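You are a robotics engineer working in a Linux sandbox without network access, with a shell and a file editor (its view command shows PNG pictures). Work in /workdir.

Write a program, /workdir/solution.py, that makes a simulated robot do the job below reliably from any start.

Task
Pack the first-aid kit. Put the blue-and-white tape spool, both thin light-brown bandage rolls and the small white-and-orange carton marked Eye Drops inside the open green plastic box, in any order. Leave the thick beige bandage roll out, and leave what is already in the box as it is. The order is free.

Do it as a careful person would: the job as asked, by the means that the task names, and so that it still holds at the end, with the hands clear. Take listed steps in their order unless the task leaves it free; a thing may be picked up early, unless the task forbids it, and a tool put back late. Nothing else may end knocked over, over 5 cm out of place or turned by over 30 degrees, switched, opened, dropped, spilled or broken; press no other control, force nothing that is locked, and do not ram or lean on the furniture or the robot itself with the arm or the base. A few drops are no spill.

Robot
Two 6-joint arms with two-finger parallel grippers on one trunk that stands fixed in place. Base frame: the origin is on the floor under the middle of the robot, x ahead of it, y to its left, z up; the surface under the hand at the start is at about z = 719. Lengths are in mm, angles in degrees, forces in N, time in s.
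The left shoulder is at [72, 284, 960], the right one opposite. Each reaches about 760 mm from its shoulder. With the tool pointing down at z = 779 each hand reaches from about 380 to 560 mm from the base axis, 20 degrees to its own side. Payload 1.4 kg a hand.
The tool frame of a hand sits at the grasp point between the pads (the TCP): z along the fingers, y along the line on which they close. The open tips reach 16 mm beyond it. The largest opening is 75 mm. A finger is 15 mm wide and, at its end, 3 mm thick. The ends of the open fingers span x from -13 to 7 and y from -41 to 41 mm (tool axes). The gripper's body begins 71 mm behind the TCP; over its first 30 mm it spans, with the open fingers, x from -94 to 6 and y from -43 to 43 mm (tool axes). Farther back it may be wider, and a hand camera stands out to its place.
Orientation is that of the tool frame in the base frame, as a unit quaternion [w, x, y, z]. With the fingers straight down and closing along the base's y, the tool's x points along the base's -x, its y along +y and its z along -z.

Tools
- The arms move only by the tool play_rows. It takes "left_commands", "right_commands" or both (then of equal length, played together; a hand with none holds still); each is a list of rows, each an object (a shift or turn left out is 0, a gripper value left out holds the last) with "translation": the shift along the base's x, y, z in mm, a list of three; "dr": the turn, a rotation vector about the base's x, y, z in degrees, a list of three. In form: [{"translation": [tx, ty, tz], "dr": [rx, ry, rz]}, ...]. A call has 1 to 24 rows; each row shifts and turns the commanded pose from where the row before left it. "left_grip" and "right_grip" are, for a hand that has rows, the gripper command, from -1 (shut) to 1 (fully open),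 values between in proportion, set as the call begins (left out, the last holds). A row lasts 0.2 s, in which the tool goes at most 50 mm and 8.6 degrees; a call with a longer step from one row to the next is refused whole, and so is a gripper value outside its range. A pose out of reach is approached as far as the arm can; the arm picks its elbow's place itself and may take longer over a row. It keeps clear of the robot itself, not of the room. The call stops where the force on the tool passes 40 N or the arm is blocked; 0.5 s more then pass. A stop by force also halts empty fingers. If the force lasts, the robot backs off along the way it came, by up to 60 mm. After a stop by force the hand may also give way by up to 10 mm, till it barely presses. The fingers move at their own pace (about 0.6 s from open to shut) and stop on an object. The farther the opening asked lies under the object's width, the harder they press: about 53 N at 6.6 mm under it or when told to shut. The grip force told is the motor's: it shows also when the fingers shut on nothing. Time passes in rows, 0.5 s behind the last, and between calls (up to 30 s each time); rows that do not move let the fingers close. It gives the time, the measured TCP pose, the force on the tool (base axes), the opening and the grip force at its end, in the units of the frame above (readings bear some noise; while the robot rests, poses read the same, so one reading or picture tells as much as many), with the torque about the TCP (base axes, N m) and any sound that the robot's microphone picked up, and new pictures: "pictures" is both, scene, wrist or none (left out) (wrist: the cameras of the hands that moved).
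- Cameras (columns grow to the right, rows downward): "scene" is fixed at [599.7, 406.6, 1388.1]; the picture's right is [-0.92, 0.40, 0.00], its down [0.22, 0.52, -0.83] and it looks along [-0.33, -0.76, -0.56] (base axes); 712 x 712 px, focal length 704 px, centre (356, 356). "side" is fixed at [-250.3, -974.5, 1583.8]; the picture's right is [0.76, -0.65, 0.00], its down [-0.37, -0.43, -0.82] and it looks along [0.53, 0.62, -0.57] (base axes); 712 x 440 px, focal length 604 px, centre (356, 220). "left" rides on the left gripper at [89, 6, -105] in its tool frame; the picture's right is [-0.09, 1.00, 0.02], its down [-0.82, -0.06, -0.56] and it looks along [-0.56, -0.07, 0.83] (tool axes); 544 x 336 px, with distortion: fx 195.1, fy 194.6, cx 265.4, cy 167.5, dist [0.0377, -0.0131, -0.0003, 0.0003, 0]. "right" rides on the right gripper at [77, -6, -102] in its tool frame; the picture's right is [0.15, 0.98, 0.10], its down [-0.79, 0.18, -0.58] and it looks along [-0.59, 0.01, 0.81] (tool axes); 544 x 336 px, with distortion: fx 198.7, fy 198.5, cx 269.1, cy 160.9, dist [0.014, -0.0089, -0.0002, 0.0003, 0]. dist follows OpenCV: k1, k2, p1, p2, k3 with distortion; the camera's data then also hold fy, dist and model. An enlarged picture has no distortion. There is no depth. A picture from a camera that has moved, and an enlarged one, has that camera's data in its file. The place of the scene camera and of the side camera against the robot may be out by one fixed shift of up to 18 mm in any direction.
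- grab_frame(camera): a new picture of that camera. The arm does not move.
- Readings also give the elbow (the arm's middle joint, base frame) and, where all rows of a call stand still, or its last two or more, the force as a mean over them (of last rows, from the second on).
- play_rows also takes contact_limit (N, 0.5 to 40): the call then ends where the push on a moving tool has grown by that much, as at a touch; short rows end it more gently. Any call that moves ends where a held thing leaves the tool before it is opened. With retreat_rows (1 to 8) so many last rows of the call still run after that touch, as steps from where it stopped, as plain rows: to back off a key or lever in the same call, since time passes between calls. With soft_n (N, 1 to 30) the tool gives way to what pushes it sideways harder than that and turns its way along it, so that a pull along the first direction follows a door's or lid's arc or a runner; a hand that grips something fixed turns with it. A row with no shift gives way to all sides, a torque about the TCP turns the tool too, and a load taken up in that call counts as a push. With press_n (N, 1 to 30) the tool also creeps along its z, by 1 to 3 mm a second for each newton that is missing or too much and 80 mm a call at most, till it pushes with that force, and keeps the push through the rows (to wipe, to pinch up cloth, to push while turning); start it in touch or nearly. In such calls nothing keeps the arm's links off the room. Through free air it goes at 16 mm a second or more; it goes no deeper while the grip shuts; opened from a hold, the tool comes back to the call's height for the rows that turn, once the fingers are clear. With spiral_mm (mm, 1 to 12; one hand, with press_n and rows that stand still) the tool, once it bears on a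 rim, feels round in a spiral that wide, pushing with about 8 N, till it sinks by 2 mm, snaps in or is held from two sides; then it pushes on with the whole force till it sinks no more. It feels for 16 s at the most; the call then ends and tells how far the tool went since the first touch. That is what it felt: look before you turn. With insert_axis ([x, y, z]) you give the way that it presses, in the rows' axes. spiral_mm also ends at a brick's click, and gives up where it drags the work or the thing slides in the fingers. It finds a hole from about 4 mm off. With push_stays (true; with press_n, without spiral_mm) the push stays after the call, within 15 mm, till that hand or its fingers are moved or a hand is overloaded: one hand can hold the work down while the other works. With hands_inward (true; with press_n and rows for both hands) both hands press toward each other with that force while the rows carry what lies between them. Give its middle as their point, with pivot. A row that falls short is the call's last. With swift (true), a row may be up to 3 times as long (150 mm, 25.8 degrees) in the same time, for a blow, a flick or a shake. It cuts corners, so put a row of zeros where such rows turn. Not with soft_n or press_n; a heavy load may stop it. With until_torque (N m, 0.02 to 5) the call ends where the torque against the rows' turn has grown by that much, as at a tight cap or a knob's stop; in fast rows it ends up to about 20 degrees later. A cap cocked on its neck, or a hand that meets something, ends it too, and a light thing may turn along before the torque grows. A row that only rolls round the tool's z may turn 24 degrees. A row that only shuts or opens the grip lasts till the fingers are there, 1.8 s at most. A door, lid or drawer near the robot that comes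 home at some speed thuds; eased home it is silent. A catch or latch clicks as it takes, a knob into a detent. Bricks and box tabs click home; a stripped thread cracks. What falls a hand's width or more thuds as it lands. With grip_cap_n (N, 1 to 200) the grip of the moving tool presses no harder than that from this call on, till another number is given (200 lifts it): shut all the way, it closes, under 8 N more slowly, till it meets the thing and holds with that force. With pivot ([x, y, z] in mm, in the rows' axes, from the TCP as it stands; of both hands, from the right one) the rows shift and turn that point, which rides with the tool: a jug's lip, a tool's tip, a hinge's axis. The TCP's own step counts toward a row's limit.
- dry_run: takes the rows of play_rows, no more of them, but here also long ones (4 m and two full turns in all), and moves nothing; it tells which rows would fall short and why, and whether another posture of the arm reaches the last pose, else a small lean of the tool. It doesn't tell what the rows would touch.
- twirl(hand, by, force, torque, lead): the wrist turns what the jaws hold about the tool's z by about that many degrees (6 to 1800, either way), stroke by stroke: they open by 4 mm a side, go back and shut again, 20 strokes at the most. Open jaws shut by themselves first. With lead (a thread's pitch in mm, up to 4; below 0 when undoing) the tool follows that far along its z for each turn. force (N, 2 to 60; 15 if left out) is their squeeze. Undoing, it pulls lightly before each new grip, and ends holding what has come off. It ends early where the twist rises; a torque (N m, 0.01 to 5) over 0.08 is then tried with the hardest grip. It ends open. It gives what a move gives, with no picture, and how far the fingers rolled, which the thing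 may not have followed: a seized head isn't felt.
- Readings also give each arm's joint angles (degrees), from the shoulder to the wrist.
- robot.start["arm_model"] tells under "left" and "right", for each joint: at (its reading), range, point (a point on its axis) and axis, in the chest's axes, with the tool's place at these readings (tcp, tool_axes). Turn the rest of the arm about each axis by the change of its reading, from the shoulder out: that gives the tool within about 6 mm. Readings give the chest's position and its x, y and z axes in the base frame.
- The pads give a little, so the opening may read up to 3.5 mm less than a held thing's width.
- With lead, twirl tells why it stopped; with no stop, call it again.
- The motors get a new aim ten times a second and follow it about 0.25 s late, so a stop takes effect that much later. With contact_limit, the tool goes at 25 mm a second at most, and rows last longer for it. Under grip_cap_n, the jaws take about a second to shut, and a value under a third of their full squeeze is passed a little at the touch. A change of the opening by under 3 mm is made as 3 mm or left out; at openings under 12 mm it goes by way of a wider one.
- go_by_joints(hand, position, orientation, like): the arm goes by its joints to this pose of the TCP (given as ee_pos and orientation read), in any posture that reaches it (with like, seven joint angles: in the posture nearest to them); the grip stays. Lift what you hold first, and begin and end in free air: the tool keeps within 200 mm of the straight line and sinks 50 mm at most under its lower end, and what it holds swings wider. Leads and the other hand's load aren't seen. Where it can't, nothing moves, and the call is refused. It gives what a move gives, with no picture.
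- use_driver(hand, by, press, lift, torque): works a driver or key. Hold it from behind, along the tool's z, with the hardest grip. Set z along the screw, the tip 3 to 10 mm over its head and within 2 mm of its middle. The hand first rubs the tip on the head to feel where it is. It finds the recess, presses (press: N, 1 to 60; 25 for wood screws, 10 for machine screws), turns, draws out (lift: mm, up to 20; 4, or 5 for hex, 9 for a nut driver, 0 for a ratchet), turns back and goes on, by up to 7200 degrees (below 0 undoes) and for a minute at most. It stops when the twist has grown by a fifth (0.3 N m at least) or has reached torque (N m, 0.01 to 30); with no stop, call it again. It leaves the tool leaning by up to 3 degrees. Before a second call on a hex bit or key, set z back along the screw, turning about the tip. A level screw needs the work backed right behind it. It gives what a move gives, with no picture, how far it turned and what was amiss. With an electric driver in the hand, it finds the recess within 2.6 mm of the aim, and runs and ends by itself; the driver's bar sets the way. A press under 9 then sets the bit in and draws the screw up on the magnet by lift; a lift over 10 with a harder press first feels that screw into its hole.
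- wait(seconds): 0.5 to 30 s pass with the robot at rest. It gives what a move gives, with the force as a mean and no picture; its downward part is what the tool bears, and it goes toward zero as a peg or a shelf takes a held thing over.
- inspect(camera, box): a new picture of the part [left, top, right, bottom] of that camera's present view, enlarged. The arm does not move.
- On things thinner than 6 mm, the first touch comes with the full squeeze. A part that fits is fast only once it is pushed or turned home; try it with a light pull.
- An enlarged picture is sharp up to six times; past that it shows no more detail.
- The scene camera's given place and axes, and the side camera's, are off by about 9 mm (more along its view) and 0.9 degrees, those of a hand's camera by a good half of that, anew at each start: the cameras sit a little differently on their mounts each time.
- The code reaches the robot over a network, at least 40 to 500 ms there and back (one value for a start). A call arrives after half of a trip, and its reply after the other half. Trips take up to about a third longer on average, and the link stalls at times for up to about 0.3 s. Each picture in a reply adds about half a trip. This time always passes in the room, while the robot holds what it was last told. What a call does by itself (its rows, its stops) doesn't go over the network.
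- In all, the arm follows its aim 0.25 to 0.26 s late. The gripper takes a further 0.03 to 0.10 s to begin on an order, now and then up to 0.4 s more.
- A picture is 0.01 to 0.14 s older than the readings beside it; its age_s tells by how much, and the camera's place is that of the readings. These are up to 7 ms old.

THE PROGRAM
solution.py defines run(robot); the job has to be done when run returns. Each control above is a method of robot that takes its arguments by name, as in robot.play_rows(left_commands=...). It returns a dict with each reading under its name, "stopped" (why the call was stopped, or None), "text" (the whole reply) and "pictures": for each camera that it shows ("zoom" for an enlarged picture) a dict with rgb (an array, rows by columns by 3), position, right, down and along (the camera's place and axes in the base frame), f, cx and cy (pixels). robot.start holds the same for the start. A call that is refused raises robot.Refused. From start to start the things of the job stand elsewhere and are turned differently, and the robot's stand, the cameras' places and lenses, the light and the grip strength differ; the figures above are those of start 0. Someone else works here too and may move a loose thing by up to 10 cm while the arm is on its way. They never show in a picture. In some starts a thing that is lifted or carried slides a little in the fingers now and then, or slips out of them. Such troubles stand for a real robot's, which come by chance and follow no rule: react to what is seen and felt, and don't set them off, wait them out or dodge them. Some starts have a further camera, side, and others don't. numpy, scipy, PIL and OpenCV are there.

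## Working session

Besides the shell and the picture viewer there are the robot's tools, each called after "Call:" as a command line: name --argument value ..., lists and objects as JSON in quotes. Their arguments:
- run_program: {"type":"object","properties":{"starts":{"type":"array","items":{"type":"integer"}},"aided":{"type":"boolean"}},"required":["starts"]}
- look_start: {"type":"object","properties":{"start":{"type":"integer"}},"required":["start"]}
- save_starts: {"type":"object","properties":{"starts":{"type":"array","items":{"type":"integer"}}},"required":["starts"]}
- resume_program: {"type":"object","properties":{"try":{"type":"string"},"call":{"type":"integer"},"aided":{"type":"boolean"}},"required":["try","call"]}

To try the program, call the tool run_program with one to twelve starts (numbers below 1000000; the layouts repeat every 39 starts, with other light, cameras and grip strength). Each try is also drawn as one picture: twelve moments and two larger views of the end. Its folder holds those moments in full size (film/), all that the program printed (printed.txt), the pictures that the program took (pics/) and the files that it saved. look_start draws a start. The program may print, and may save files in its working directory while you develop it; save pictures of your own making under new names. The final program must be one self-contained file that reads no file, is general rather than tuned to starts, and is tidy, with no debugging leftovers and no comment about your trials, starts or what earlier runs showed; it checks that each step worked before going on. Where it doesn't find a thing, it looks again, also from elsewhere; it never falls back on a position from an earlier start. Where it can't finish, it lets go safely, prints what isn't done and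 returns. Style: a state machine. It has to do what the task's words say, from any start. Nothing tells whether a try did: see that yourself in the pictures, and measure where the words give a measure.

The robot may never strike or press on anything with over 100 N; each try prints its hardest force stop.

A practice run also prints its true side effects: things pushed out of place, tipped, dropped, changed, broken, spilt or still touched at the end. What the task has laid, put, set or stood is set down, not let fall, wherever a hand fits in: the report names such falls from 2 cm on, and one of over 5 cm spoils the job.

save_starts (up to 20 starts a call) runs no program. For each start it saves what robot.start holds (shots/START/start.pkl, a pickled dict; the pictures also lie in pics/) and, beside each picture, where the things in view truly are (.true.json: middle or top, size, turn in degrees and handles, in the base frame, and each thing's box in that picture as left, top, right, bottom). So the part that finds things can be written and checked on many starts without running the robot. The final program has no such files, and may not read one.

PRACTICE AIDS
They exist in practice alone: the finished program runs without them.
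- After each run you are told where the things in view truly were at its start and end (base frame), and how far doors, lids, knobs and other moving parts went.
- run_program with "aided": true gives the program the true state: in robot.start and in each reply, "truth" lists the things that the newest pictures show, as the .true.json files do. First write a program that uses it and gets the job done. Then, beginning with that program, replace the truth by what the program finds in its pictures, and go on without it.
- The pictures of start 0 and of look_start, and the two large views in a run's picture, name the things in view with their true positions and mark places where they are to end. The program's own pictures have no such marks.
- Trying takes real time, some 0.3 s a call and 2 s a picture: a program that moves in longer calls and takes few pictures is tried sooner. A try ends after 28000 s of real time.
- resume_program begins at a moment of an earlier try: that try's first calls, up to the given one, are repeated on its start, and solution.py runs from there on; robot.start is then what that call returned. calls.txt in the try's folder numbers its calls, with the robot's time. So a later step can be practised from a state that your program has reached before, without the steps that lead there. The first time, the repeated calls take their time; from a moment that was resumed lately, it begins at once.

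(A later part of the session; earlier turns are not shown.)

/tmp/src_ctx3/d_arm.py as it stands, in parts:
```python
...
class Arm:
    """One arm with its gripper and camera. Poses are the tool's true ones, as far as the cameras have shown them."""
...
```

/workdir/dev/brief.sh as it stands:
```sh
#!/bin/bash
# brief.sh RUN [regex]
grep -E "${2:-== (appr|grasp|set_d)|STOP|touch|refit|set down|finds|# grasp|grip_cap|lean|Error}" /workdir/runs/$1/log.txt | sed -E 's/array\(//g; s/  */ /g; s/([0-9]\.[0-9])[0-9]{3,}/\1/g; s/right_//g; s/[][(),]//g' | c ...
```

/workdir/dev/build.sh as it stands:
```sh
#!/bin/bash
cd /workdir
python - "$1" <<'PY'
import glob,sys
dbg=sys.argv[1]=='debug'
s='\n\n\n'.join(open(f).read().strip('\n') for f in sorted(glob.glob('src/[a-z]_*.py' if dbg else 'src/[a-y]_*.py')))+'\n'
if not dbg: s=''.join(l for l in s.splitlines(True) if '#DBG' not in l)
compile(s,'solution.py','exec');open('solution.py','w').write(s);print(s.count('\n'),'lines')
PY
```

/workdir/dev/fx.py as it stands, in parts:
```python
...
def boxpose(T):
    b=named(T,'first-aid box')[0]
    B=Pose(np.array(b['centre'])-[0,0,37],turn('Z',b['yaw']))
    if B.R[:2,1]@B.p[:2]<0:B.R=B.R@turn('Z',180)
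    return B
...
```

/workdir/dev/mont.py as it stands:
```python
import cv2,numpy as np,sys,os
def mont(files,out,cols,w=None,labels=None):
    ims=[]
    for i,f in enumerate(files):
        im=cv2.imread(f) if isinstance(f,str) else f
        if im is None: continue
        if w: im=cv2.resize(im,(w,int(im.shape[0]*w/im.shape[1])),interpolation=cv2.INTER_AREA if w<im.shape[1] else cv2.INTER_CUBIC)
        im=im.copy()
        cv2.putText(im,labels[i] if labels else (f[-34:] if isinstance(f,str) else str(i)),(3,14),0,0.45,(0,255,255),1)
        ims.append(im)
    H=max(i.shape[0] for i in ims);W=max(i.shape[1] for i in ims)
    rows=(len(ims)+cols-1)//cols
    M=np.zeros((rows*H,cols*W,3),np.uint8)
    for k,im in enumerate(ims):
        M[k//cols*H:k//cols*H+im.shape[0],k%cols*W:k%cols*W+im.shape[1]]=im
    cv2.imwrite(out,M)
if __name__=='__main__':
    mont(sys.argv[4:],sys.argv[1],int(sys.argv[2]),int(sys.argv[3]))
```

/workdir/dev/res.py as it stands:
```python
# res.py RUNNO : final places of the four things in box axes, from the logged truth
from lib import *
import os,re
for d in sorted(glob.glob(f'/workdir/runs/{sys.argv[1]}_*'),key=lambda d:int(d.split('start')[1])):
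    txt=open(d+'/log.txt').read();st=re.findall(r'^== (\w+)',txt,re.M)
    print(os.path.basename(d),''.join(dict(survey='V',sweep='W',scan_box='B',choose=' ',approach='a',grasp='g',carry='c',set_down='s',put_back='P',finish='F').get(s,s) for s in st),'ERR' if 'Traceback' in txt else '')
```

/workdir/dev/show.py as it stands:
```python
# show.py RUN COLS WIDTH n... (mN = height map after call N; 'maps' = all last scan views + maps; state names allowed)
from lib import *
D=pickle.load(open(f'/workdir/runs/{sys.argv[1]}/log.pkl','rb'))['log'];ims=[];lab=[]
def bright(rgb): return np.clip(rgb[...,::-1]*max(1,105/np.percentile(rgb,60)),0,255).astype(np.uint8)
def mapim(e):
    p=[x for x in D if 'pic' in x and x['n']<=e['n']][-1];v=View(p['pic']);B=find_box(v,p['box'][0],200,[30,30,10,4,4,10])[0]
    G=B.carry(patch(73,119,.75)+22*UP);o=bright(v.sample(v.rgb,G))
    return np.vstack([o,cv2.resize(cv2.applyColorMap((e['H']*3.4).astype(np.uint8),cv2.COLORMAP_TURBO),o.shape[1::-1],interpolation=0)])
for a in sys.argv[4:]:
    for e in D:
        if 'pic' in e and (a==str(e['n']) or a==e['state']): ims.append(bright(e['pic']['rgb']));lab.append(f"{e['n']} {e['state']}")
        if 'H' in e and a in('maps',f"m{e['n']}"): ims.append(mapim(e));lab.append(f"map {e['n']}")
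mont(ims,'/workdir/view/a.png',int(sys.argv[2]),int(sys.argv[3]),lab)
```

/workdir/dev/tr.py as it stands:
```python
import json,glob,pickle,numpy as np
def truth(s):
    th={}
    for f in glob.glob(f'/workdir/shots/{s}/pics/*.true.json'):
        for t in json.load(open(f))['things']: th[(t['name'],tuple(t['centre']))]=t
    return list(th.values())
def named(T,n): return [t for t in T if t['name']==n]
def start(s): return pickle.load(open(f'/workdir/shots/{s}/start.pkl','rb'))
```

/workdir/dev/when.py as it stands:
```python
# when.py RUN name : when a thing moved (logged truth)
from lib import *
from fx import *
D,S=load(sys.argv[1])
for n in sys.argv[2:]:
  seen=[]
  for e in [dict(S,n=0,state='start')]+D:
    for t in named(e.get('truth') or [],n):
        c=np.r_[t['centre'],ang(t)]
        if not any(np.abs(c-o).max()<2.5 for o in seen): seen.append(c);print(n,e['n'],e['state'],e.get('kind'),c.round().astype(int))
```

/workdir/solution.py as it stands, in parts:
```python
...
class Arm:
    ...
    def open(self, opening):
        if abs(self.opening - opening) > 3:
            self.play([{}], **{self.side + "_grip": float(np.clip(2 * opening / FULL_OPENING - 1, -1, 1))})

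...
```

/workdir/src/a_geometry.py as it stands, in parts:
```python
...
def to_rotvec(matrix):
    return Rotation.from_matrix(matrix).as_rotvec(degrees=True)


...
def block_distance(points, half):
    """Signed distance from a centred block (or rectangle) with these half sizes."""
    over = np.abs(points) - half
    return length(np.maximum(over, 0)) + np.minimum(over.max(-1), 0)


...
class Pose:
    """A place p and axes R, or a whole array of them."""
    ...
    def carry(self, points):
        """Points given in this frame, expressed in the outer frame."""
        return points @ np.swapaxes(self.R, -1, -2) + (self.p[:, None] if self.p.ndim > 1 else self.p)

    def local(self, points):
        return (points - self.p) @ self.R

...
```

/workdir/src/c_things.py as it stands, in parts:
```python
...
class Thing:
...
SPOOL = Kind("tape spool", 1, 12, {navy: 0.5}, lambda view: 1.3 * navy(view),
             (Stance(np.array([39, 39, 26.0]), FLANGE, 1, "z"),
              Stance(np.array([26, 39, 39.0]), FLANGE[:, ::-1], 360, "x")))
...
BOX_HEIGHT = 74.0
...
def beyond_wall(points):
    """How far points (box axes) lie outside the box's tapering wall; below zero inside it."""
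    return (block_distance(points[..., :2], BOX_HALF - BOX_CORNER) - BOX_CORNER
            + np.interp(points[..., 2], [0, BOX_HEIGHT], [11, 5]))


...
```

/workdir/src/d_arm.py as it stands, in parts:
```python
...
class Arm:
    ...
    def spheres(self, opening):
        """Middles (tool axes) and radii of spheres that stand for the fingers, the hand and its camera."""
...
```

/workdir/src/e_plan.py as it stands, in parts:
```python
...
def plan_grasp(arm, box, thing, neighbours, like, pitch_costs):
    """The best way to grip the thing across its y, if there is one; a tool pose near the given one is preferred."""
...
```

View /workdir/view/a.png

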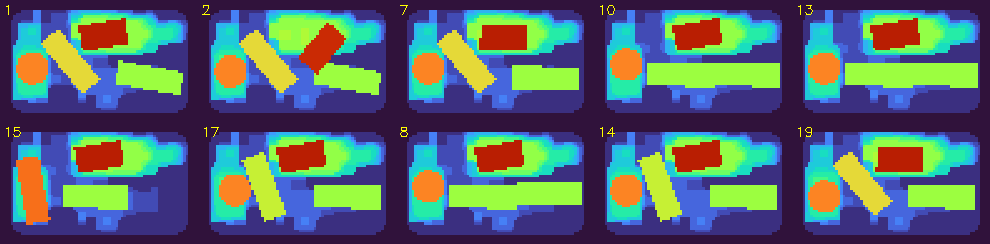

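```bash
cd /workdir && sed -i "s/put_back='P'/put_back='P',aim='i',drag='D',check_box='K',seek_box='Q'/" dev/res.py && dev/build.sh debug && python -c "import ast;ast.parse(open('solution.py').read())"
```

```text
1381 lines
```

Call:
run_program --starts '[15,40,46,10]' --aided true

```text
start 15: the program ran to its end; ended at 816 s after 366 calls; force stops 0; side effects: none; picture: runs/012_start15/film.png
truly, at the start (base frame, mm): tape spool middle [741.0, -122.0, 733.0], turned -131.0 degrees; first-aid box middle [659.0, -261.0, 757.0], turned -128.0 degrees; bandage roll middle [572.0, -31.0, 732.0]; bandage roll middle [530.0, -130.0, 731.0]; eye drop carton middle [447.0, -57.0, 735.0], turned 51.0 degrees; tablet strip middle [506.0, -306.0, 733.0], turned -154.0 degrees; plaster pack middle [502.0, -296.0, 725.0], turned -154.0 degrees; tube cap middle [538.0, -385.0, 730.0], turned -32.0 degrees; antiseptic bottle middle [595.0, -211.0, 735.0], turned -38.0 degrees; ointment tube middle [558.0, -352.0, 725.0], turned -32.0 degrees; medicine spoon middle [603.0, -284.0, 726.0], turned -126.0 degrees; bottle cap middle [621.0, -177.0, 735.0], turned -38.0 degrees; crepe bandage middle [605.0, -376.0, 741.0]; vitamin strip middle [633.0, -258.0, 726.0], turned -127.0 degrees; cut tablet strip middle [638.0, -208.0, 725.0], turned -128.0 degrees; short tablet strip middle [646.0, -178.0, 738.0], turned 52.0 degrees
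truly, at the end (base frame, mm): tape spool middle [675.0, -142.0, 733.0], turned -123.0 degrees; first-aid box middle [660.0, -268.0, 757.0], turned -127.0 degrees; bandage roll middle [637.0, -270.0, 741.0]; bandage roll middle [709.0, -318.0, 738.0]; eye drop carton middle [680.0, -245.0, 768.0], turned -26.0 degrees; tablet strip middle [506.0, -306.0, 733.0], turned -154.0 degrees; plaster pack middle [502.0, -296.0, 725.0], turned -154.0 degrees; antiseptic bottle middle [594.0, -219.0, 735.0], turned -36.0 degrees; tube cap middle [538.0, -385.0, 730.0], turned -32.0 degrees; ointment tube middle [558.0, -352.0, 725.0], turned -32.0 degrees; medicine spoon middle [604.0, -292.0, 726.0], turned -125.0 degrees; bottle cap middle [619.0, -184.0, 735.0], turned -36.0 degrees; crepe bandage middle [605.0, -376.0, 741.0]; short tablet strip middle [645.0, -185.0, 738.0], turned 54.0 degrees; cut tablet strip middle [637.0, -215.0, 725.0], turned -126.0 degrees; vitamin strip middle [638.0, -265.0, 726.0], turned -126.0 degrees
Not packed: 1 x bandage roll
Not packed: 1 x tape spool

start 40: the program ran to its end; ended at 344 s after 176 calls; force stops 0; side effects: none; picture: runs/012_start40/film.png
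truly, at the start (base frame, mm): tape spool middle [685.0, -350.0, 736.0], turned 135.0 degrees; first-aid box middle [587.0, -453.0, 760.0], turned -138.0 degrees; bandage roll middle [542.0, -211.0, 736.0]; bandage roll middle [483.0, -301.0, 735.0]; eye drop carton middle [254.0, -202.0, 738.0], turned 16.0 degrees; plaster pack middle [426.0, -469.0, 729.0], turned -127.0 degrees; tablet strip middle [434.0, -476.0, 737.0], turned -127.0 degrees; antiseptic bottle middle [532.0, -392.0, 739.0], turned -48.0 degrees; tube cap middle [445.0, -553.0, 734.0], turned -42.0 degrees; ointment tube middle [471.0, -524.0, 729.0], turned -42.0 degrees; medicine spoon middle [528.0, -466.0, 730.0], turned -137.0 degrees; bottle cap middle [564.0, -363.0, 738.0], turned -48.0 degrees; vitamin strip middle [562.0, -446.0, 729.0], turned -137.0 degrees; crepe bandage middle [513.0, -556.0, 745.0]; short tablet strip middle [589.0, -369.0, 742.0], turned 41.0 degrees; cut tablet strip middle [576.0, -397.0, 729.0], turned -138.0 degrees
truly, at the end (base frame, mm): tape spool middle [603.0, -538.0, 748.0], turned 134.0 degrees; first-aid box middle [587.0, -453.0, 760.0], turned -138.0 degrees; bandage roll middle [621.0, -504.0, 743.0]; bandage roll middle [627.0, -441.0, 768.0]; eye drop carton middle [551.0, -447.0, 748.0], turned 46.0 degrees; plaster pack middle [426.0, -469.0, 729.0], turned -127.0 degrees; tablet strip middle [434.0, -476.0, 737.0], turned -127.0 degrees; antiseptic bottle middle [533.0, -392.0, 739.0], turned -48.0 degrees; tube cap middle [445.0, -553.0, 734.0], turned -42.0 degrees; ointment tube middle [471.0, -524.0, 729.0], turned -42.0 degrees; bottle cap middle [564.0, -363.0, 738.0], turned -48.0 degrees; medicine spoon middle [527.0, -466.0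, 730.0], turned -137.0 degrees; short tablet strip middle [589.0, -369.0, 742.0], turned 42.0 degrees; vitamin strip middle [563.0, -447.0, 729.0], turned -137.0 degrees; crepe bandage middle [513.0, -556.0, 745.0]; cut tablet strip middle [576.0, -397.0, 729.0], turned -138.0 degrees

start 46: the program ran to its end; ended at 344 s after 184 calls; force stops 0; side effects: none; picture: runs/012_start46/film.png
truly, at the start (base frame, mm): tape spool middle [662.0, -241.0, 729.0], turned 42.0 degrees; first-aid box middle [598.0, -379.0, 753.0], turned -132.0 degrees; bandage roll middle [528.0, -142.0, 729.0]; bandage roll middle [479.0, -238.0, 728.0]; eye drop carton middle [313.0, -28.0, 731.0], turned 38.0 degrees; tablet strip middle [449.0, -413.0, 730.0], turned -127.0 degrees; plaster pack middle [441.0, -406.0, 722.0], turned -127.0 degrees; antiseptic bottle middle [538.0, -323.0, 732.0], turned -42.0 degrees; bottle cap middle [567.0, -291.0, 732.0], turned -42.0 degrees; ointment tube middle [491.0, -461.0, 722.0], turned -36.0 degrees; tube cap middle [468.0, -493.0, 727.0], turned -36.0 degrees; medicine spoon middle [541.0, -397.0, 723.0], turned -131.0 degrees; short tablet strip middle [591.0, -295.0, 735.0], turned 47.0 degrees; cut tablet strip middle [581.0, -324.0, 722.0], turned -132.0 degrees; vitamin strip middle [572.0, -374.0, 722.0], turned -131.0 degrees; empty foil wrapper middle [580.0, -404.0, 726.0], its own corners [[560.0, -377.0, 725.0], [547.0, -405.0, 726.0], [599.0, -430.0, 725.0], [613.0, -402.0, 725.0]], 100% lying open
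truly, at the end (base frame, mm): tape spool middle [624.0, -378.0, 761.0], turned 130.0 degrees; first-aid box middle [602.0, -377.0, 753.0], turned -132.0 degrees; bandage roll middle [578.0, -378.0, 738.0]; bandage roll middle [648.0, -428.0, 735.0]; eye drop carton middle [547.0, -346.0, 755.0], turned 64.0 degrees; tablet strip middle [449.0, -413.0, 730.0], turned -127.0 degrees; plaster pack middle [441.0, -406.0, 722.0], turned -127.0 degrees; antiseptic bottle middle [542.0, -322.0, 732.0], turned -42.0 degrees; bottle cap middle [571.0, -290.0, 732.0], turned -42.0 degrees; ointment tube middle [491.0, -461.0, 722.0], turned -36.0 degrees; tube cap middle [468.0, -493.0, 727.0], turned -36.0 degrees; medicine spoon middle [544.0, -395.0, 723.0], turned -131.0 degrees; short tablet strip middle [596.0, -292.0, 735.0], turned 48.0 degrees; cut tablet strip middle [585.0, -322.0, 722.0], turned -132.0 degrees; vitamin strip middle [577.0, -372.0, 722.0], turned -132.0 degrees; empty foil wrapper middle [581.0, -408.0, 726.0], its own corners [[563.0, -381.0, 726.0], [549.0, -408.0, 728.0], [600.0, -435.0, 725.0], [614.0, -408.0, 724.0]], 100% lying open

start 10: the program ran to its end; ended at 366 s after 194 calls; force stops 0; side effects: medicine spoon tipped; picture: runs/012_start10/film.png
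truly, at the start (base frame, mm): tape spool middle [730.0, -243.0, 725.0], turned -123.0 degrees; first-aid box middle [635.0, -375.0, 749.0], turned -132.0 degrees; bandage roll middle [564.0, -139.0, 724.0]; bandage roll middle [515.0, -235.0, 724.0]; eye drop carton middle [318.0, -115.0, 727.0], turned 91.0 degrees; plaster pack middle [478.0, -404.0, 717.0], turned -131.0 degrees; tablet strip middle [486.0, -411.0, 725.0], turned -130.0 degrees; antiseptic bottle middle [574.0, -320.0, 727.0], turned -42.0 degrees; tube cap middle [504.0, -490.0, 723.0], turned -36.0 degrees; ointment tube middle [528.0, -458.0, 718.0], turned -36.0 degrees; bottle cap middle [603.0, -288.0, 727.0], turned -42.0 degrees; medicine spoon middle [577.0, -394.0, 718.0], turned -130.0 degrees; short tablet strip middle [627.0, -291.0, 731.0], turned 48.0 degrees; cut tablet strip middle [618.0, -320.0, 717.0], turned -132.0 degrees; vitamin strip middle [609.0, -370.0, 718.0], turned -131.0 degrees; crepe bandage middle [572.0, -486.0, 734.0]
truly, at the end (base frame, mm): tape spool middle [577.0, -333.0, 752.0], turned -158.0 degrees; first-aid box middle [633.0, -377.0, 749.0], turned -132.0 degrees; bandage roll middle [662.0, -435.0, 732.0]; bandage roll middle [595.0, -394.0, 730.0]; eye drop carton middle [665.0, -367.0, 760.0], turned -32.0 degrees; plaster pack middle [478.0, -404.0, 717.0], turned -131.0 degrees; tablet strip middle [486.0, -411.0, 725.0], turned -130.0 degrees; antiseptic bottle middle [574.0, -321.0, 727.0], turned -43.0 degrees; tube cap middle [504.0, -490.0, 723.0], turned -36.0 degrees; ointment tube middle [528.0, -458.0, 718.0], turned -36.0 degrees; bottle cap middle [603.0, -290.0, 727.0], turned -43.0 degrees; short tablet strip middle [627.0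, -294.0, 731.0], turned 48.0 degrees; cut tablet strip middle [618.0, -320.0, 717.0], turned -132.0 degrees; vitamin strip middle [613.0, -370.0, 718.0], turned -132.0 degrees; crepe bandage middle [572.0, -486.0, 734.0]
```

```bash
cd /workdir/dev && python res.py 012; python fx.py 012 | cut -c1-330; for s in 10 40 46; do ./brief.sh 012_start$s "set down|touch|refit|STOP|gain" | tr '\n' ' ' | sed 's/# set down/\n/g' | sed -E 's/  */ /g'; echo; done; python when.py 012_start10 'medicine spoon' 'bandage roll';  python when.py 012_start15 'tape spool'; ./brief.sh 012_start15 "gain|== (appr|drag|grasp|surv|sweep)|at drag|at grasp|refine|finds|# grasp" 100 | awk '/approach tape/{f=1} f||/gain/' | head -50
```

```text
012_start10 VB aaigcsB aigcsB aigcsB aaigcsB V F 
012_start15 VB aigcsB aigcsB a V a a W aiaigcsB aaiD aaaiD aaaaaaia V a a W a a V aiD aa W aaa V a a W aaa a aaaa V F 
012_start40 VB aigcsB aigcsB aigcsB aigcsB V F 
012_start46 VB aigcsB aigcsB aaigcsB aigcsB V F 
012_start10 band(24,60,20)y89t2 band(38,-17,18)y92t3 eye (-29,17,48)y100t4 tape(5,-71,40)y154t6 | first-aid box: 3mm y0 t0; medicine spoon: 5mm y-3 t42; short tablet strip: 3mm y0 t-5; vitamin strip: 4mm y-1 t0; empty foil wrapper: 4mm y3 t1; bottle cap: 3mm y-1 t0
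012_start15 band(10,69,18)y89t1 band(15,-17,21)y90t2 eye (-30,2,48)y101t4 tape(-110,-64,13)y4t0 OUT! tape(-126,-46,13)y0t0 OUT! | first-aid box: 7mm y1 t0; antiseptic bottle: 8mm y2 t0; medicine spoon: 8mm y1 t0; bottle cap: 7mm y2 t0; short tablet strip: 7mm y2 t1; cut tablet strip: 7mm y2 t0; vitamin strip: 9mm y1 t0
012_start40 band(-38,18,45)y89t1 band(9,61,20)y95t2 eye (23,-29,25)y4t90 tape(45,74,25)y92t105 | empty foil wrapper: 5mm y1 t0
012_start46 band(17,-17,22)y58t0 band(7,68,19)y93t1 eye (14,-62,39)y16t32 tape(-14,17,45)y82t16 | first-aid box: 4mm y0 t0; antiseptic bottle: 4mm y0 t0; bottle cap: 4mm y0 t0; medicine spoon: 4mm y0 t0; short tablet strip: 6mm y1 t1; cut tablet strip: 4mm y0 t0; vitamin strip: 5mm y-1 t0; empty foil wrapper: 4mm y-3 t2; cotton 
 # gain 0.0 
 9.15 16.0 65.0 18.0 90.0 0.0 0.0 147.0 19.0 29.0 507.0 # refit 0.99 17.6 0.6 5.1 1.4 -0.5 1.3 # touch -0.66 -4.3 -0.2 3.3 # gain 3042.0 
 1.15 24.0 -20.0 24.0 90.0 -10.0 -0.0 163.0 24.0 35.0 496.0 # refit 1.0 13.3 1.4 -0.4 -1.1 -1.2 -0.4 # touch 4.9 3.2 -0.4 -3.2 # gain 1251.0 
 0.33 -28.0 5.0 48.0 100.0 0.0 0.0 150.0 14.0 27.0 496.0 # refit 0.99 12.3 4.3 0.7 0.3 -0.5 1.0 # touch 5.87 4.4 -0.4 4.9 # gain 1962.0 
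 23.89 4.0 -80.0 43.0 90.0 0.0 18.0 155.0 21.0 40.0 426.0 # refit 0.93 2.3 0.1 -1.8 0.1 -1.1 0.5 # touch 3.34 5.9 -3.2 -4.1 # gain 2826.0 
 # gain 0.0 
 3.44 12.0 65.0 20.0 90.0 0.0 0.0 149.0 15.0 24.0 494.0 # refit 0.95 -6.6 -14.7 9.0 0.8 0.6 0.5 # touch 6.35 4.1 -2.0 -0.5 # gain 3456.0 
 3.23 -28.0 5.0 47.0 90.0 10.0 -6.0 158.0 1.0 32.0 495.0 # refit 1.0 -1.3 -12.0 7.8 -0.3 0.3 0.7 # touch 5.77 3.3 -0.3 5.7 # gain 3573.0 
 29.57 24.0 -70.0 42.0 180.0 0.0 -12.0 185.0 5.0 -53.0 510.0 # refit 0.97 -4.1 -2.0 3.7 -1.1 -0.2 -0.8 # touch 3.4 1.7 -1.0 2.9 # gain 2880.0 
 10.89 12.0 75.0 46.4 90.0 0.0 6.0 143.0 17.0 23.0 481.0 # refit 1.0 -7.0 -16.0 10.4 0.3 0.5 0.6 # touch 6.72 4.4 -2.2 -2.5 # gain 2268.0 
 # gain 0.0 
 6.03 8.0 65.0 23.0 90.0 0.0 0.0 152.0 15.0 25.0 508.0 # refit 1.0 1.6 -27.4 9.5 -0.7 -0.5 -0.3 # touch 6.71 2.3 -0.6 -3.8 # gain 3231.0 
 0.75 8.0 -25.0 30.6 60.0 0.0 0.0 169.0 19.0 62.0 485.0 # refit 0.99 -3.9 -13.9 7.5 0.4 -1.0 0.1 # touch 7.94 2.2 -3.1 -13.2 # gain 5679.0 
 11.16 12.0 -75.0 42.0 -160.0 6.0 -6.0 180.0 -20.0 -77.0 481.0 # refit 0.96 5.5 -2.0 6.2 0.1 -1.7 0.8 # touch 3.61 1.9 -0.9 -0.1 # gain 3987.0 
 11.71 -24.0 15.0 55.2 170.0 0.0 0.0 149.0 -34.0 -46.0 466.0 # refit 1.0 2.1 -18.9 7.0 -2.1 -3.3 0.3 # touch 4.12 2.7 -0.0 -10.6 # gain 4347.0 
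medicine spoon 0 start None [ 577 -394  718 -130    0]
medicine spoon 185 scan_box tape spool [ 574 -398  719 -133   42]
bandage roll 0 start None [ 564 -139  724   47    1]
bandage roll 0 start None [ 515 -235  724   46    1]
bandage roll 28 carry bandage roll [ 648 -429  850  136    1]
bandage roll 46 set_down bandage roll [ 666 -435  732  137    2]
bandage roll 53 scan_box bandage roll [ 663 -435  732  137    2]
bandage roll 76 carry bandage roll [ 592 -380  851  137    0]
bandage roll 92 set_down bandage roll [ 611 -379  732  136    0]
bandage roll 99 scan_box bandage roll [ 606 -383  733  132    7]
bandage roll 178 set_down tape spool [ 606 -383  733  136    0]
bandage roll 185 scan_box tape spool [ 595 -394  730  140    3]
tape spool 0 start None [ 741 -122  733 -131    0]
tape spool 194 drag tape spool [ 743 -121  734 -132    5]
tape spool 196 drag tape spool [ 723 -130  733 -128    0]
tape spool 200 approach tape spool [ 719 -131  733 -128    0]
tape spool 221 drag tape spool [ 698 -139  733 -127    0]
tape spool 295 drag tape spool [ 678 -145  733 -128    0]
tape spool 299 approach tape spool [ 675 -142  733 -123    0]
 # gain 0.0
 # gain 2916.0
 # gain 540.0
 # gain 1134.0
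== approach tape spool
 # grasp 140 None 39.0 -30.0 0.4 -0.0  742.3 -124.8 747.1 122.0 23.0 -86.0 509.0
 # finds 't' 1.0  744.4 -105.3 732.0 -4.0 't' 0.4 767.1 -91.8 731.1 -152.0
 # grasp 130 None 39.0 -28.9 -8.2 -0.0  742.4 -103.0 753.5 124.0 17.0 -87.0 509.0
== approach tape spool
 # grasp 130 None 39.0 -28.9 -8.2 -0.0  742.4 -103.0 753.5 124.0 17.0 -87.0 509.0
 # finds 't' 0.99  739.9 -108.6 737.2 1.0 't' 0.44 764.9 -91.9 731.7 -150.0
 # grasp 127 None 39.0 -28.9 -8.1 -0.0  737.6 -106.3 758.1 121.0 17.0 -87.0 499.0
 # refine 0.95 -0.7 -2.6 -1.9  0.1 0.4 -0.1
 # grasp 128 None 39.0 -30.0 -0.3 -0.0  737.4 -112.0 756.1 121.0 17.0 -87.0 497.0
== drag tape spool
 # at drag 4.1 1.5 4.8
== approach tape spool
 # grasp 128 None 39.0 -30.0 -0.3 -0.0  737.4 -112.0 756.1 121.0 17.0 -87.0 497.0
 # finds 't' 0.91  719.1 -120.0 734.8 1.0 't' 0.43  743.1 -103.6 731.5 -152.0
 # grasp 125 117 39.0 48.0  712.6 -120.7 748.9 133.0 15.0 -8.0 514.0
== approach tape spool
 # grasp 125 111 39.0 48.0  712.6 -120.7 748.9 133.0 15.0 -8.0 514.0
 # finds 't' 0.98  728.4 -121.0 734.6 3.0 't' 0.58  762.6 -114.9 729.1 -170.0
 # grasp 128 133 39.0 -29.0 -7.8 -0.0  726.0 -116.0 755.1 123.0 29.0 -85.0 505.0
== approach tape spool
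 # grasp 128 137 39.0 -29.0 -7.8 -0.0  726.0 -116.0 755.1 123.0 29.0 -85.0 505.0
 # finds 't' 0.98  721.7 -114.0 729.6 4.0 't' 0.34 725.7 -88.7 732.1 -93.0
 # grasp 124 130 39.0 -28.9 -8.1 -0.0  719.6 -110.3 750.9 124.0 23.0 -86.0 495.0
 # refine 0.93 -1.6 -6.9 -0.5  0.5 -0.8 0.1
 # grasp 126 128 39.0 -29.0 -7.8 -0.0  718.6 -115.9 750.2 125.0 29.0 -84.0 503.0
== drag tape spool
 # at drag 3.5 1.7 9.1
== approach tape spool
 # grasp 126 122 39.0 48.0  714.2 -122.0 743.2 132.0 13.0 -10.0 513.0
 # finds 't' 0.82  709.0 -125.9 730.1 -2.0
 # grasp 126 138 39.0 -29.0 -7.8 -0.0  706.7 -119.6 750.4 124.0 36.0 -84.0 499.0
== approach tape spool
 # grasp 126 143 39.0 -29.0 -7.8 -0.0  706.7 -119.6 750.4 124.0 36.0 -84.0 499.0
 # finds 't' 1.0  700.7 -123.4 730.5 3.0
 # grasp 125 118 39.0 40.0  694.7 -124.8 745.4 139.0 9.0 -14.0 514.0
== approach tape spool
 # grasp 125 112 39.0 40.0  694.7 -124.8 745.4 139.0 9.0 -14.0 514.0
 # finds 't' 0.88  711.5 -127.9 727.6 -4.0
 # grasp 128 142 39.0 -29.0 -7.7 -0.0  709.2 -121.5 747.9 124.0 36.0 -84.0 501.0
== approach tape spool
 # grasp 128 147 39.0 -29.0 -7.7 -0.0  709.2 -121.5 747.9 124.0 36.0 -84.0 501.0
 # finds 't' 1.0  701.5 -124.1 730.7 3.0
 # grasp 125 119 39.0 42.0  695.4 -125.6 745.4 136.0 8.0 -15.0 505.0
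== approach tape spool
 # grasp 125 113 39.0 42.0  695.4 -125.6 745.4 136.0 8.0 -15.0 505.0
```

```bash
cd /workdir/dev && awk '/^  174 /{f=1} f' ../runs/012_start10/log.txt | head -16 | sed -E 's/  */ /g' | cut -c1-130; python when.py 012_start10 'first-aid box' 'tape spool' 'antiseptic bottle' | tail -8; python show.py 012_start10 3 544 92 99 178 185 m103 m189
```

```text
 174 r t=328.5 n=3 p=[ 574.0 -328.7 765.8] lag=[1.2 0.6 2.1] F=[-7.3 0.6 2.3] o=38.4 g=15.4 
 175 r t=329.7 n=3 p=[ 577.7 -328.3 765.2] lag=[-2.5 0.1 -2.5] F=[-0.7 -0.4 2.1] o=38.4 g=15.7 
 176 r t=330.8 n=3 p=[ 579.2 -329.8 763.7] lag=[-3.1 2.1 -5.8] F=[0.2 0.1 2.6] o=38.4 g=15.5 
 177 r t=332.0 n=3 p=[ 580.7 -331.3 762.7] lag=[ -5.9 3.7 -10.4] F=[-5.3 0.0 5.6] o=38.4 g=15.7 
 # touch 3.34 [ 5.9 -3.2 -4.1]
 178 picture right
 179 r t=333.2 n=3 p=[ 580.8 -331.0 764.1] lag=[ -5.7 3.4 -16.8] F=[-1.6 0.9 0.9] o=38.4 g=15.5 
 180 r t=334.0 n=1 p=[ 576.4 -330.5 763.3] lag=[-2.0 2.9 -4.1] F=[-1.2 0.0 0.9] o=49.3 g=0.1 right_grip=0.31 
 cpu 0.11
== scan_box tape spool
 181 r t=336.8 n=11 p=[ 553.7 -329.9 857.4] lag=[ 20.7 2.3 -98.2] F=[ 4.0 -0.1 -1.5] o=49.3 g=0.0 
 182 r t=342.1 n=24 p=[ 623.2 -446.4 878.4] lag=[-70.2 118.7 -13.6] F=[-8.2 4.7 0.3] o=49.3 g=0.3 
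 183 r t=342.9 n=1 p=[ 623.2 -446.4 878.4] lag=[-0.4 1.4 -1.9] F=[-7.5 3.6 0.0] o=49.3 g=0.0 
 184 r t=343.9 n=1 p=[ 623.4 -445.9 877.1] lag=[-0.4 0.2 -0.6] F=[-3.2 2.1 -0.5] o=75.0 g=0.0 right_grip=1.00 
 185 picture right
 # scan 0.96 (array([ 636.6, -386.9, 717.1]), array([0.9, 0.6, 0.1]))
first-aid box 0 start None [ 635 -375  749 -132    0]
tape spool 0 start None [ 730 -243  725 -123    0]
tape spool 163 carry tape spool [ 571 -325  845 -160   17]
tape spool 178 set_down tape spool [ 579 -329  753 -161   14]
tape spool 185 scan_box tape spool [ 577 -333  752 -158    6]
antiseptic bottle 0 start None [ 574 -320  727  -42   90]
antiseptic bottle 4 scan_box None [ 680 -371  730 -131   90]
```

View /workdir/view/a.png

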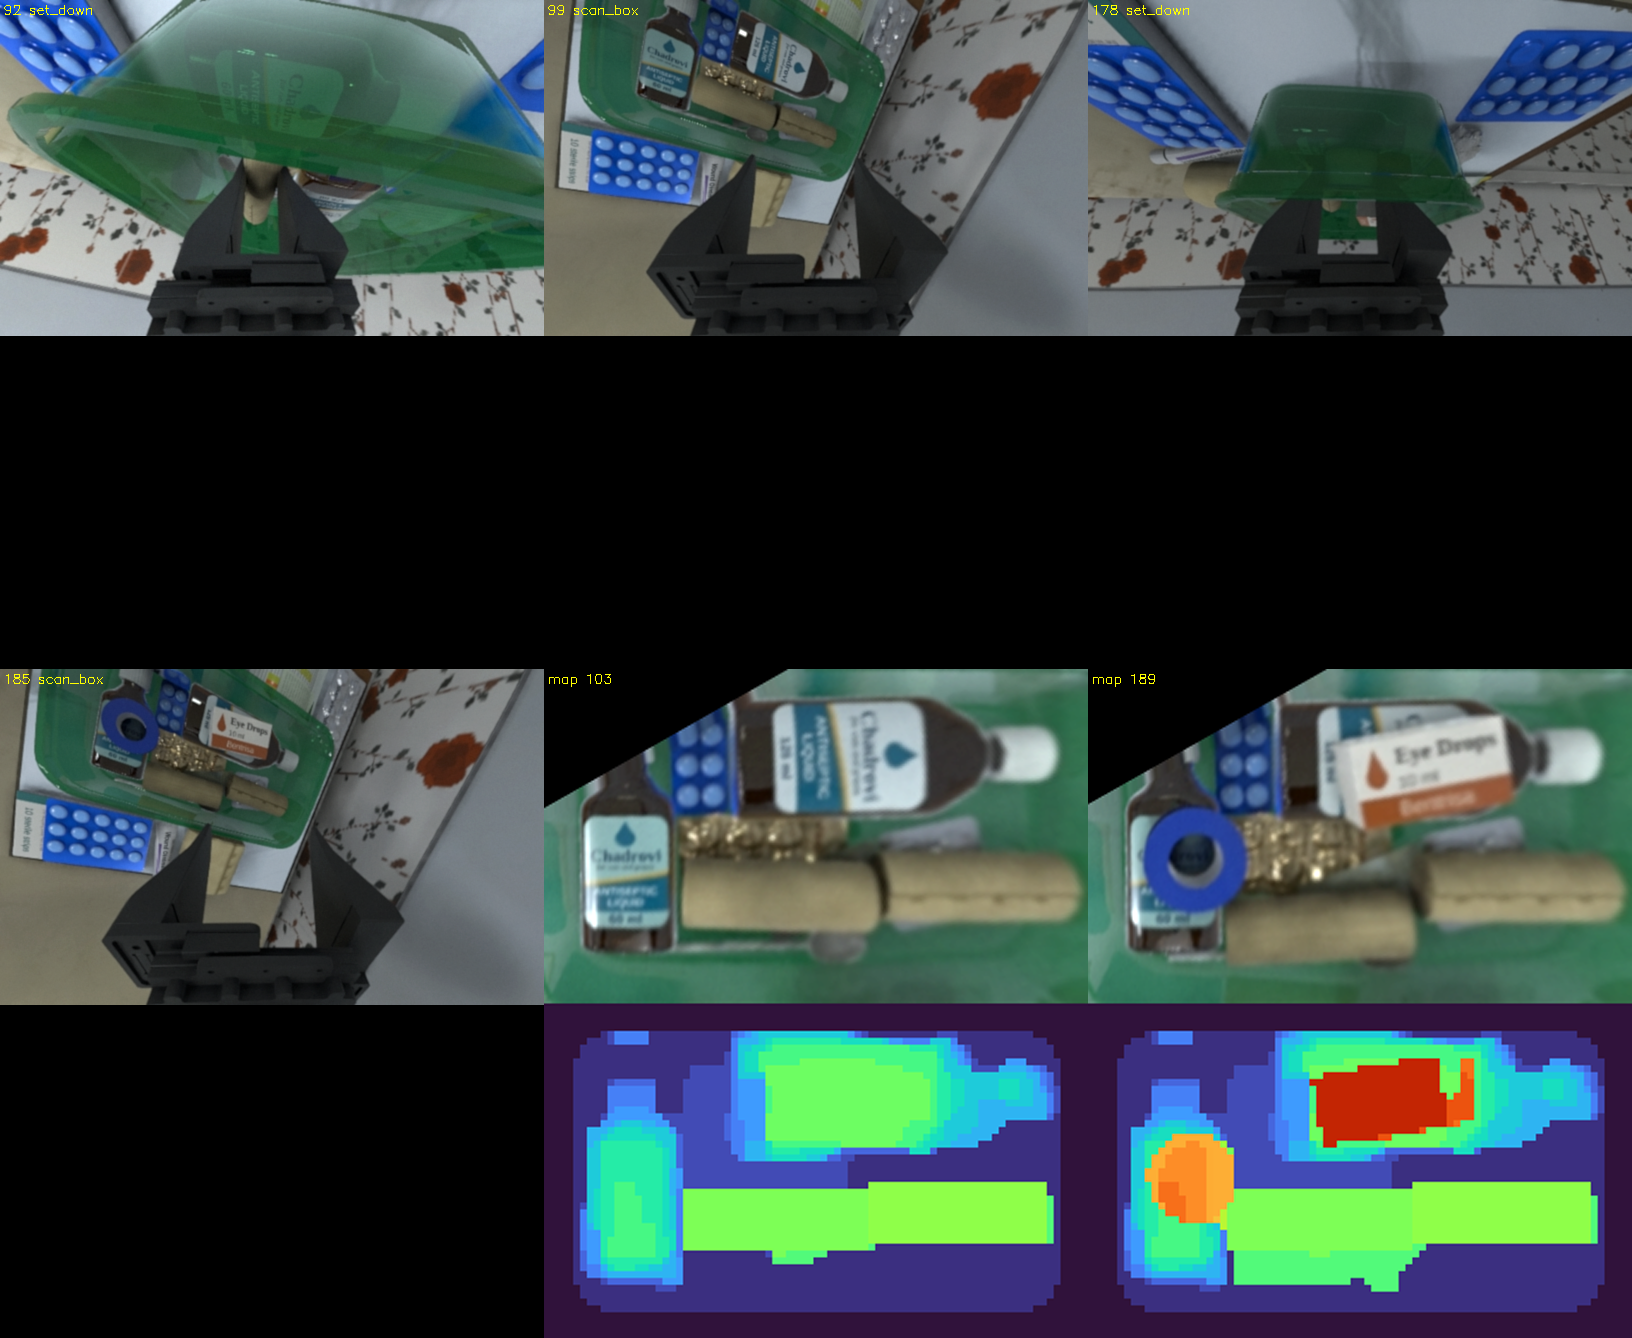

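```bash
cd /workdir/dev && cat > e24.py <<'E'
from lib import *
from fx import boxpose
pc=np.array([100,67,64,49,45,39,42,36,20,10,4,2,3,8,14,22,30,40,50,60.])
for s in map(int,sys.argv[1:]):
  arm=Arm(type('R',(),dict(start=start(s))),'right');box=boxpose(truth(s));print(s,box.local(np.array(named(truth(s),'tape spool')[0]['centre'])));box.p+=[5,0,0]
  for v in range(-10,-100,-20):
    print(v,end=': ')
    for u in range(-170,-109,15):
        t=Thing(SPOOL,SPOOL.stances[0],Pose(box.carry(np.array([u,v,13.])),np.eye(3)));h=plan_grasp(arm,box,t,[],None,pc)
        if h:
            m,rad=arm.spheres(55);l=box.local(h.tool.carry(m));ob=(block_distance(np.maximum(np.stack([beyond_wall(l)+50,l[...,2]],-1),0),[55,BOX_HEIGHT])-rad).min()
        print(f"{h.cost:3.0f}(p{180-to_rotvec(h.grip.R)[1]%360:.0f} l{np.degrees(np.arcsin(h.tool.R[2,1])):3.0f} b{ob:2.0f})" if h else '       --        ',end=' ')
    print()
E
python e24.py 15 13 17
```

```text
15 [-160.0  -21.0   13.0]
-10:        --                --                --                --                --         
-30:        --         170(p50 l 20 b 2) 184(p53 l-20 b 1)        --                --         
-50: 137(p48 l 20 b 9) 119(p48 l-10 b 6) 122(p45 l-15 b 3) 144(p40 l-20 b 1)        --         
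-70:  98(p48 l-10 b18)  92(p45 l-10 b11)  98(p40 l-15 b 9) 120(p35 l-20 b 6) 142(p20 l-25 b 4) 
-90:  78(p45 l -5 b16)  76(p45 l  5 b20)  80(p45 l  0 b11)  94(p32 l-15 b 6)  94(p20 l-20 b 8) 
13 [-129.4  -36.1   13.0]
-10: 131(p48 l 20 b13) 135(p48 l 15 b 4) 145(p48 l 15 b 1)        --                --         
-30: 106(p45 l 15 b12) 104(p45 l 15 b13) 118(p45 l-15 b 4)        --                --         
-50:  82(p45 l -5 b17)  85(p42 l -5 b 7)  96(p40 l-15 b 8) 109(p35 l-15 b 2) 134(p18 l-25 b 7) 
-70:  66(p42 l -5 b19)  68(p42 l  5 b19)  74(p42 l  0 b13)  91(p30 l-15 b 6)  92(p18 l-20 b 9) 
-90:  56(p40 l  0 b20)  54(p40 l  0 b19)  57(p40 l  0 b14)  73(p27 l-15 b10)  74(p18 l-15 b11) 
17 [-157.3  -30.0   13.0]
-10: 118(p50 l 15 b15) 118(p48 l 15 b 7) 131(p48 l 15 b 3) 176(p55 l  5 b 1)        --         
-30:  92(p48 l  0 b12)  97(p48 l 10 b16) 107(p45 l 10 b 6) 135(p50 l  5 b 0) 153(p22 l-25 b 2) 
-50:  72(p45 l  0 b15)  76(p45 l  5 b15)  83(p45 l  5 b10) 108(p35 l-15 b 2) 108(p22 l-20 b 3) 
-70:  61(p45 l  0 b21)  61(p42 l  0 b17)  66(p42 l  0 b12)  87(p45 l -5 b 6)  85(p18 l-20 b12) 
-90:  53(p40 l  0 b20)  51(p38 l  0 b18)  52(p38 l  0 b16)  69(p42 l  0 b10)  68(p18 l-15 b14) 
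```

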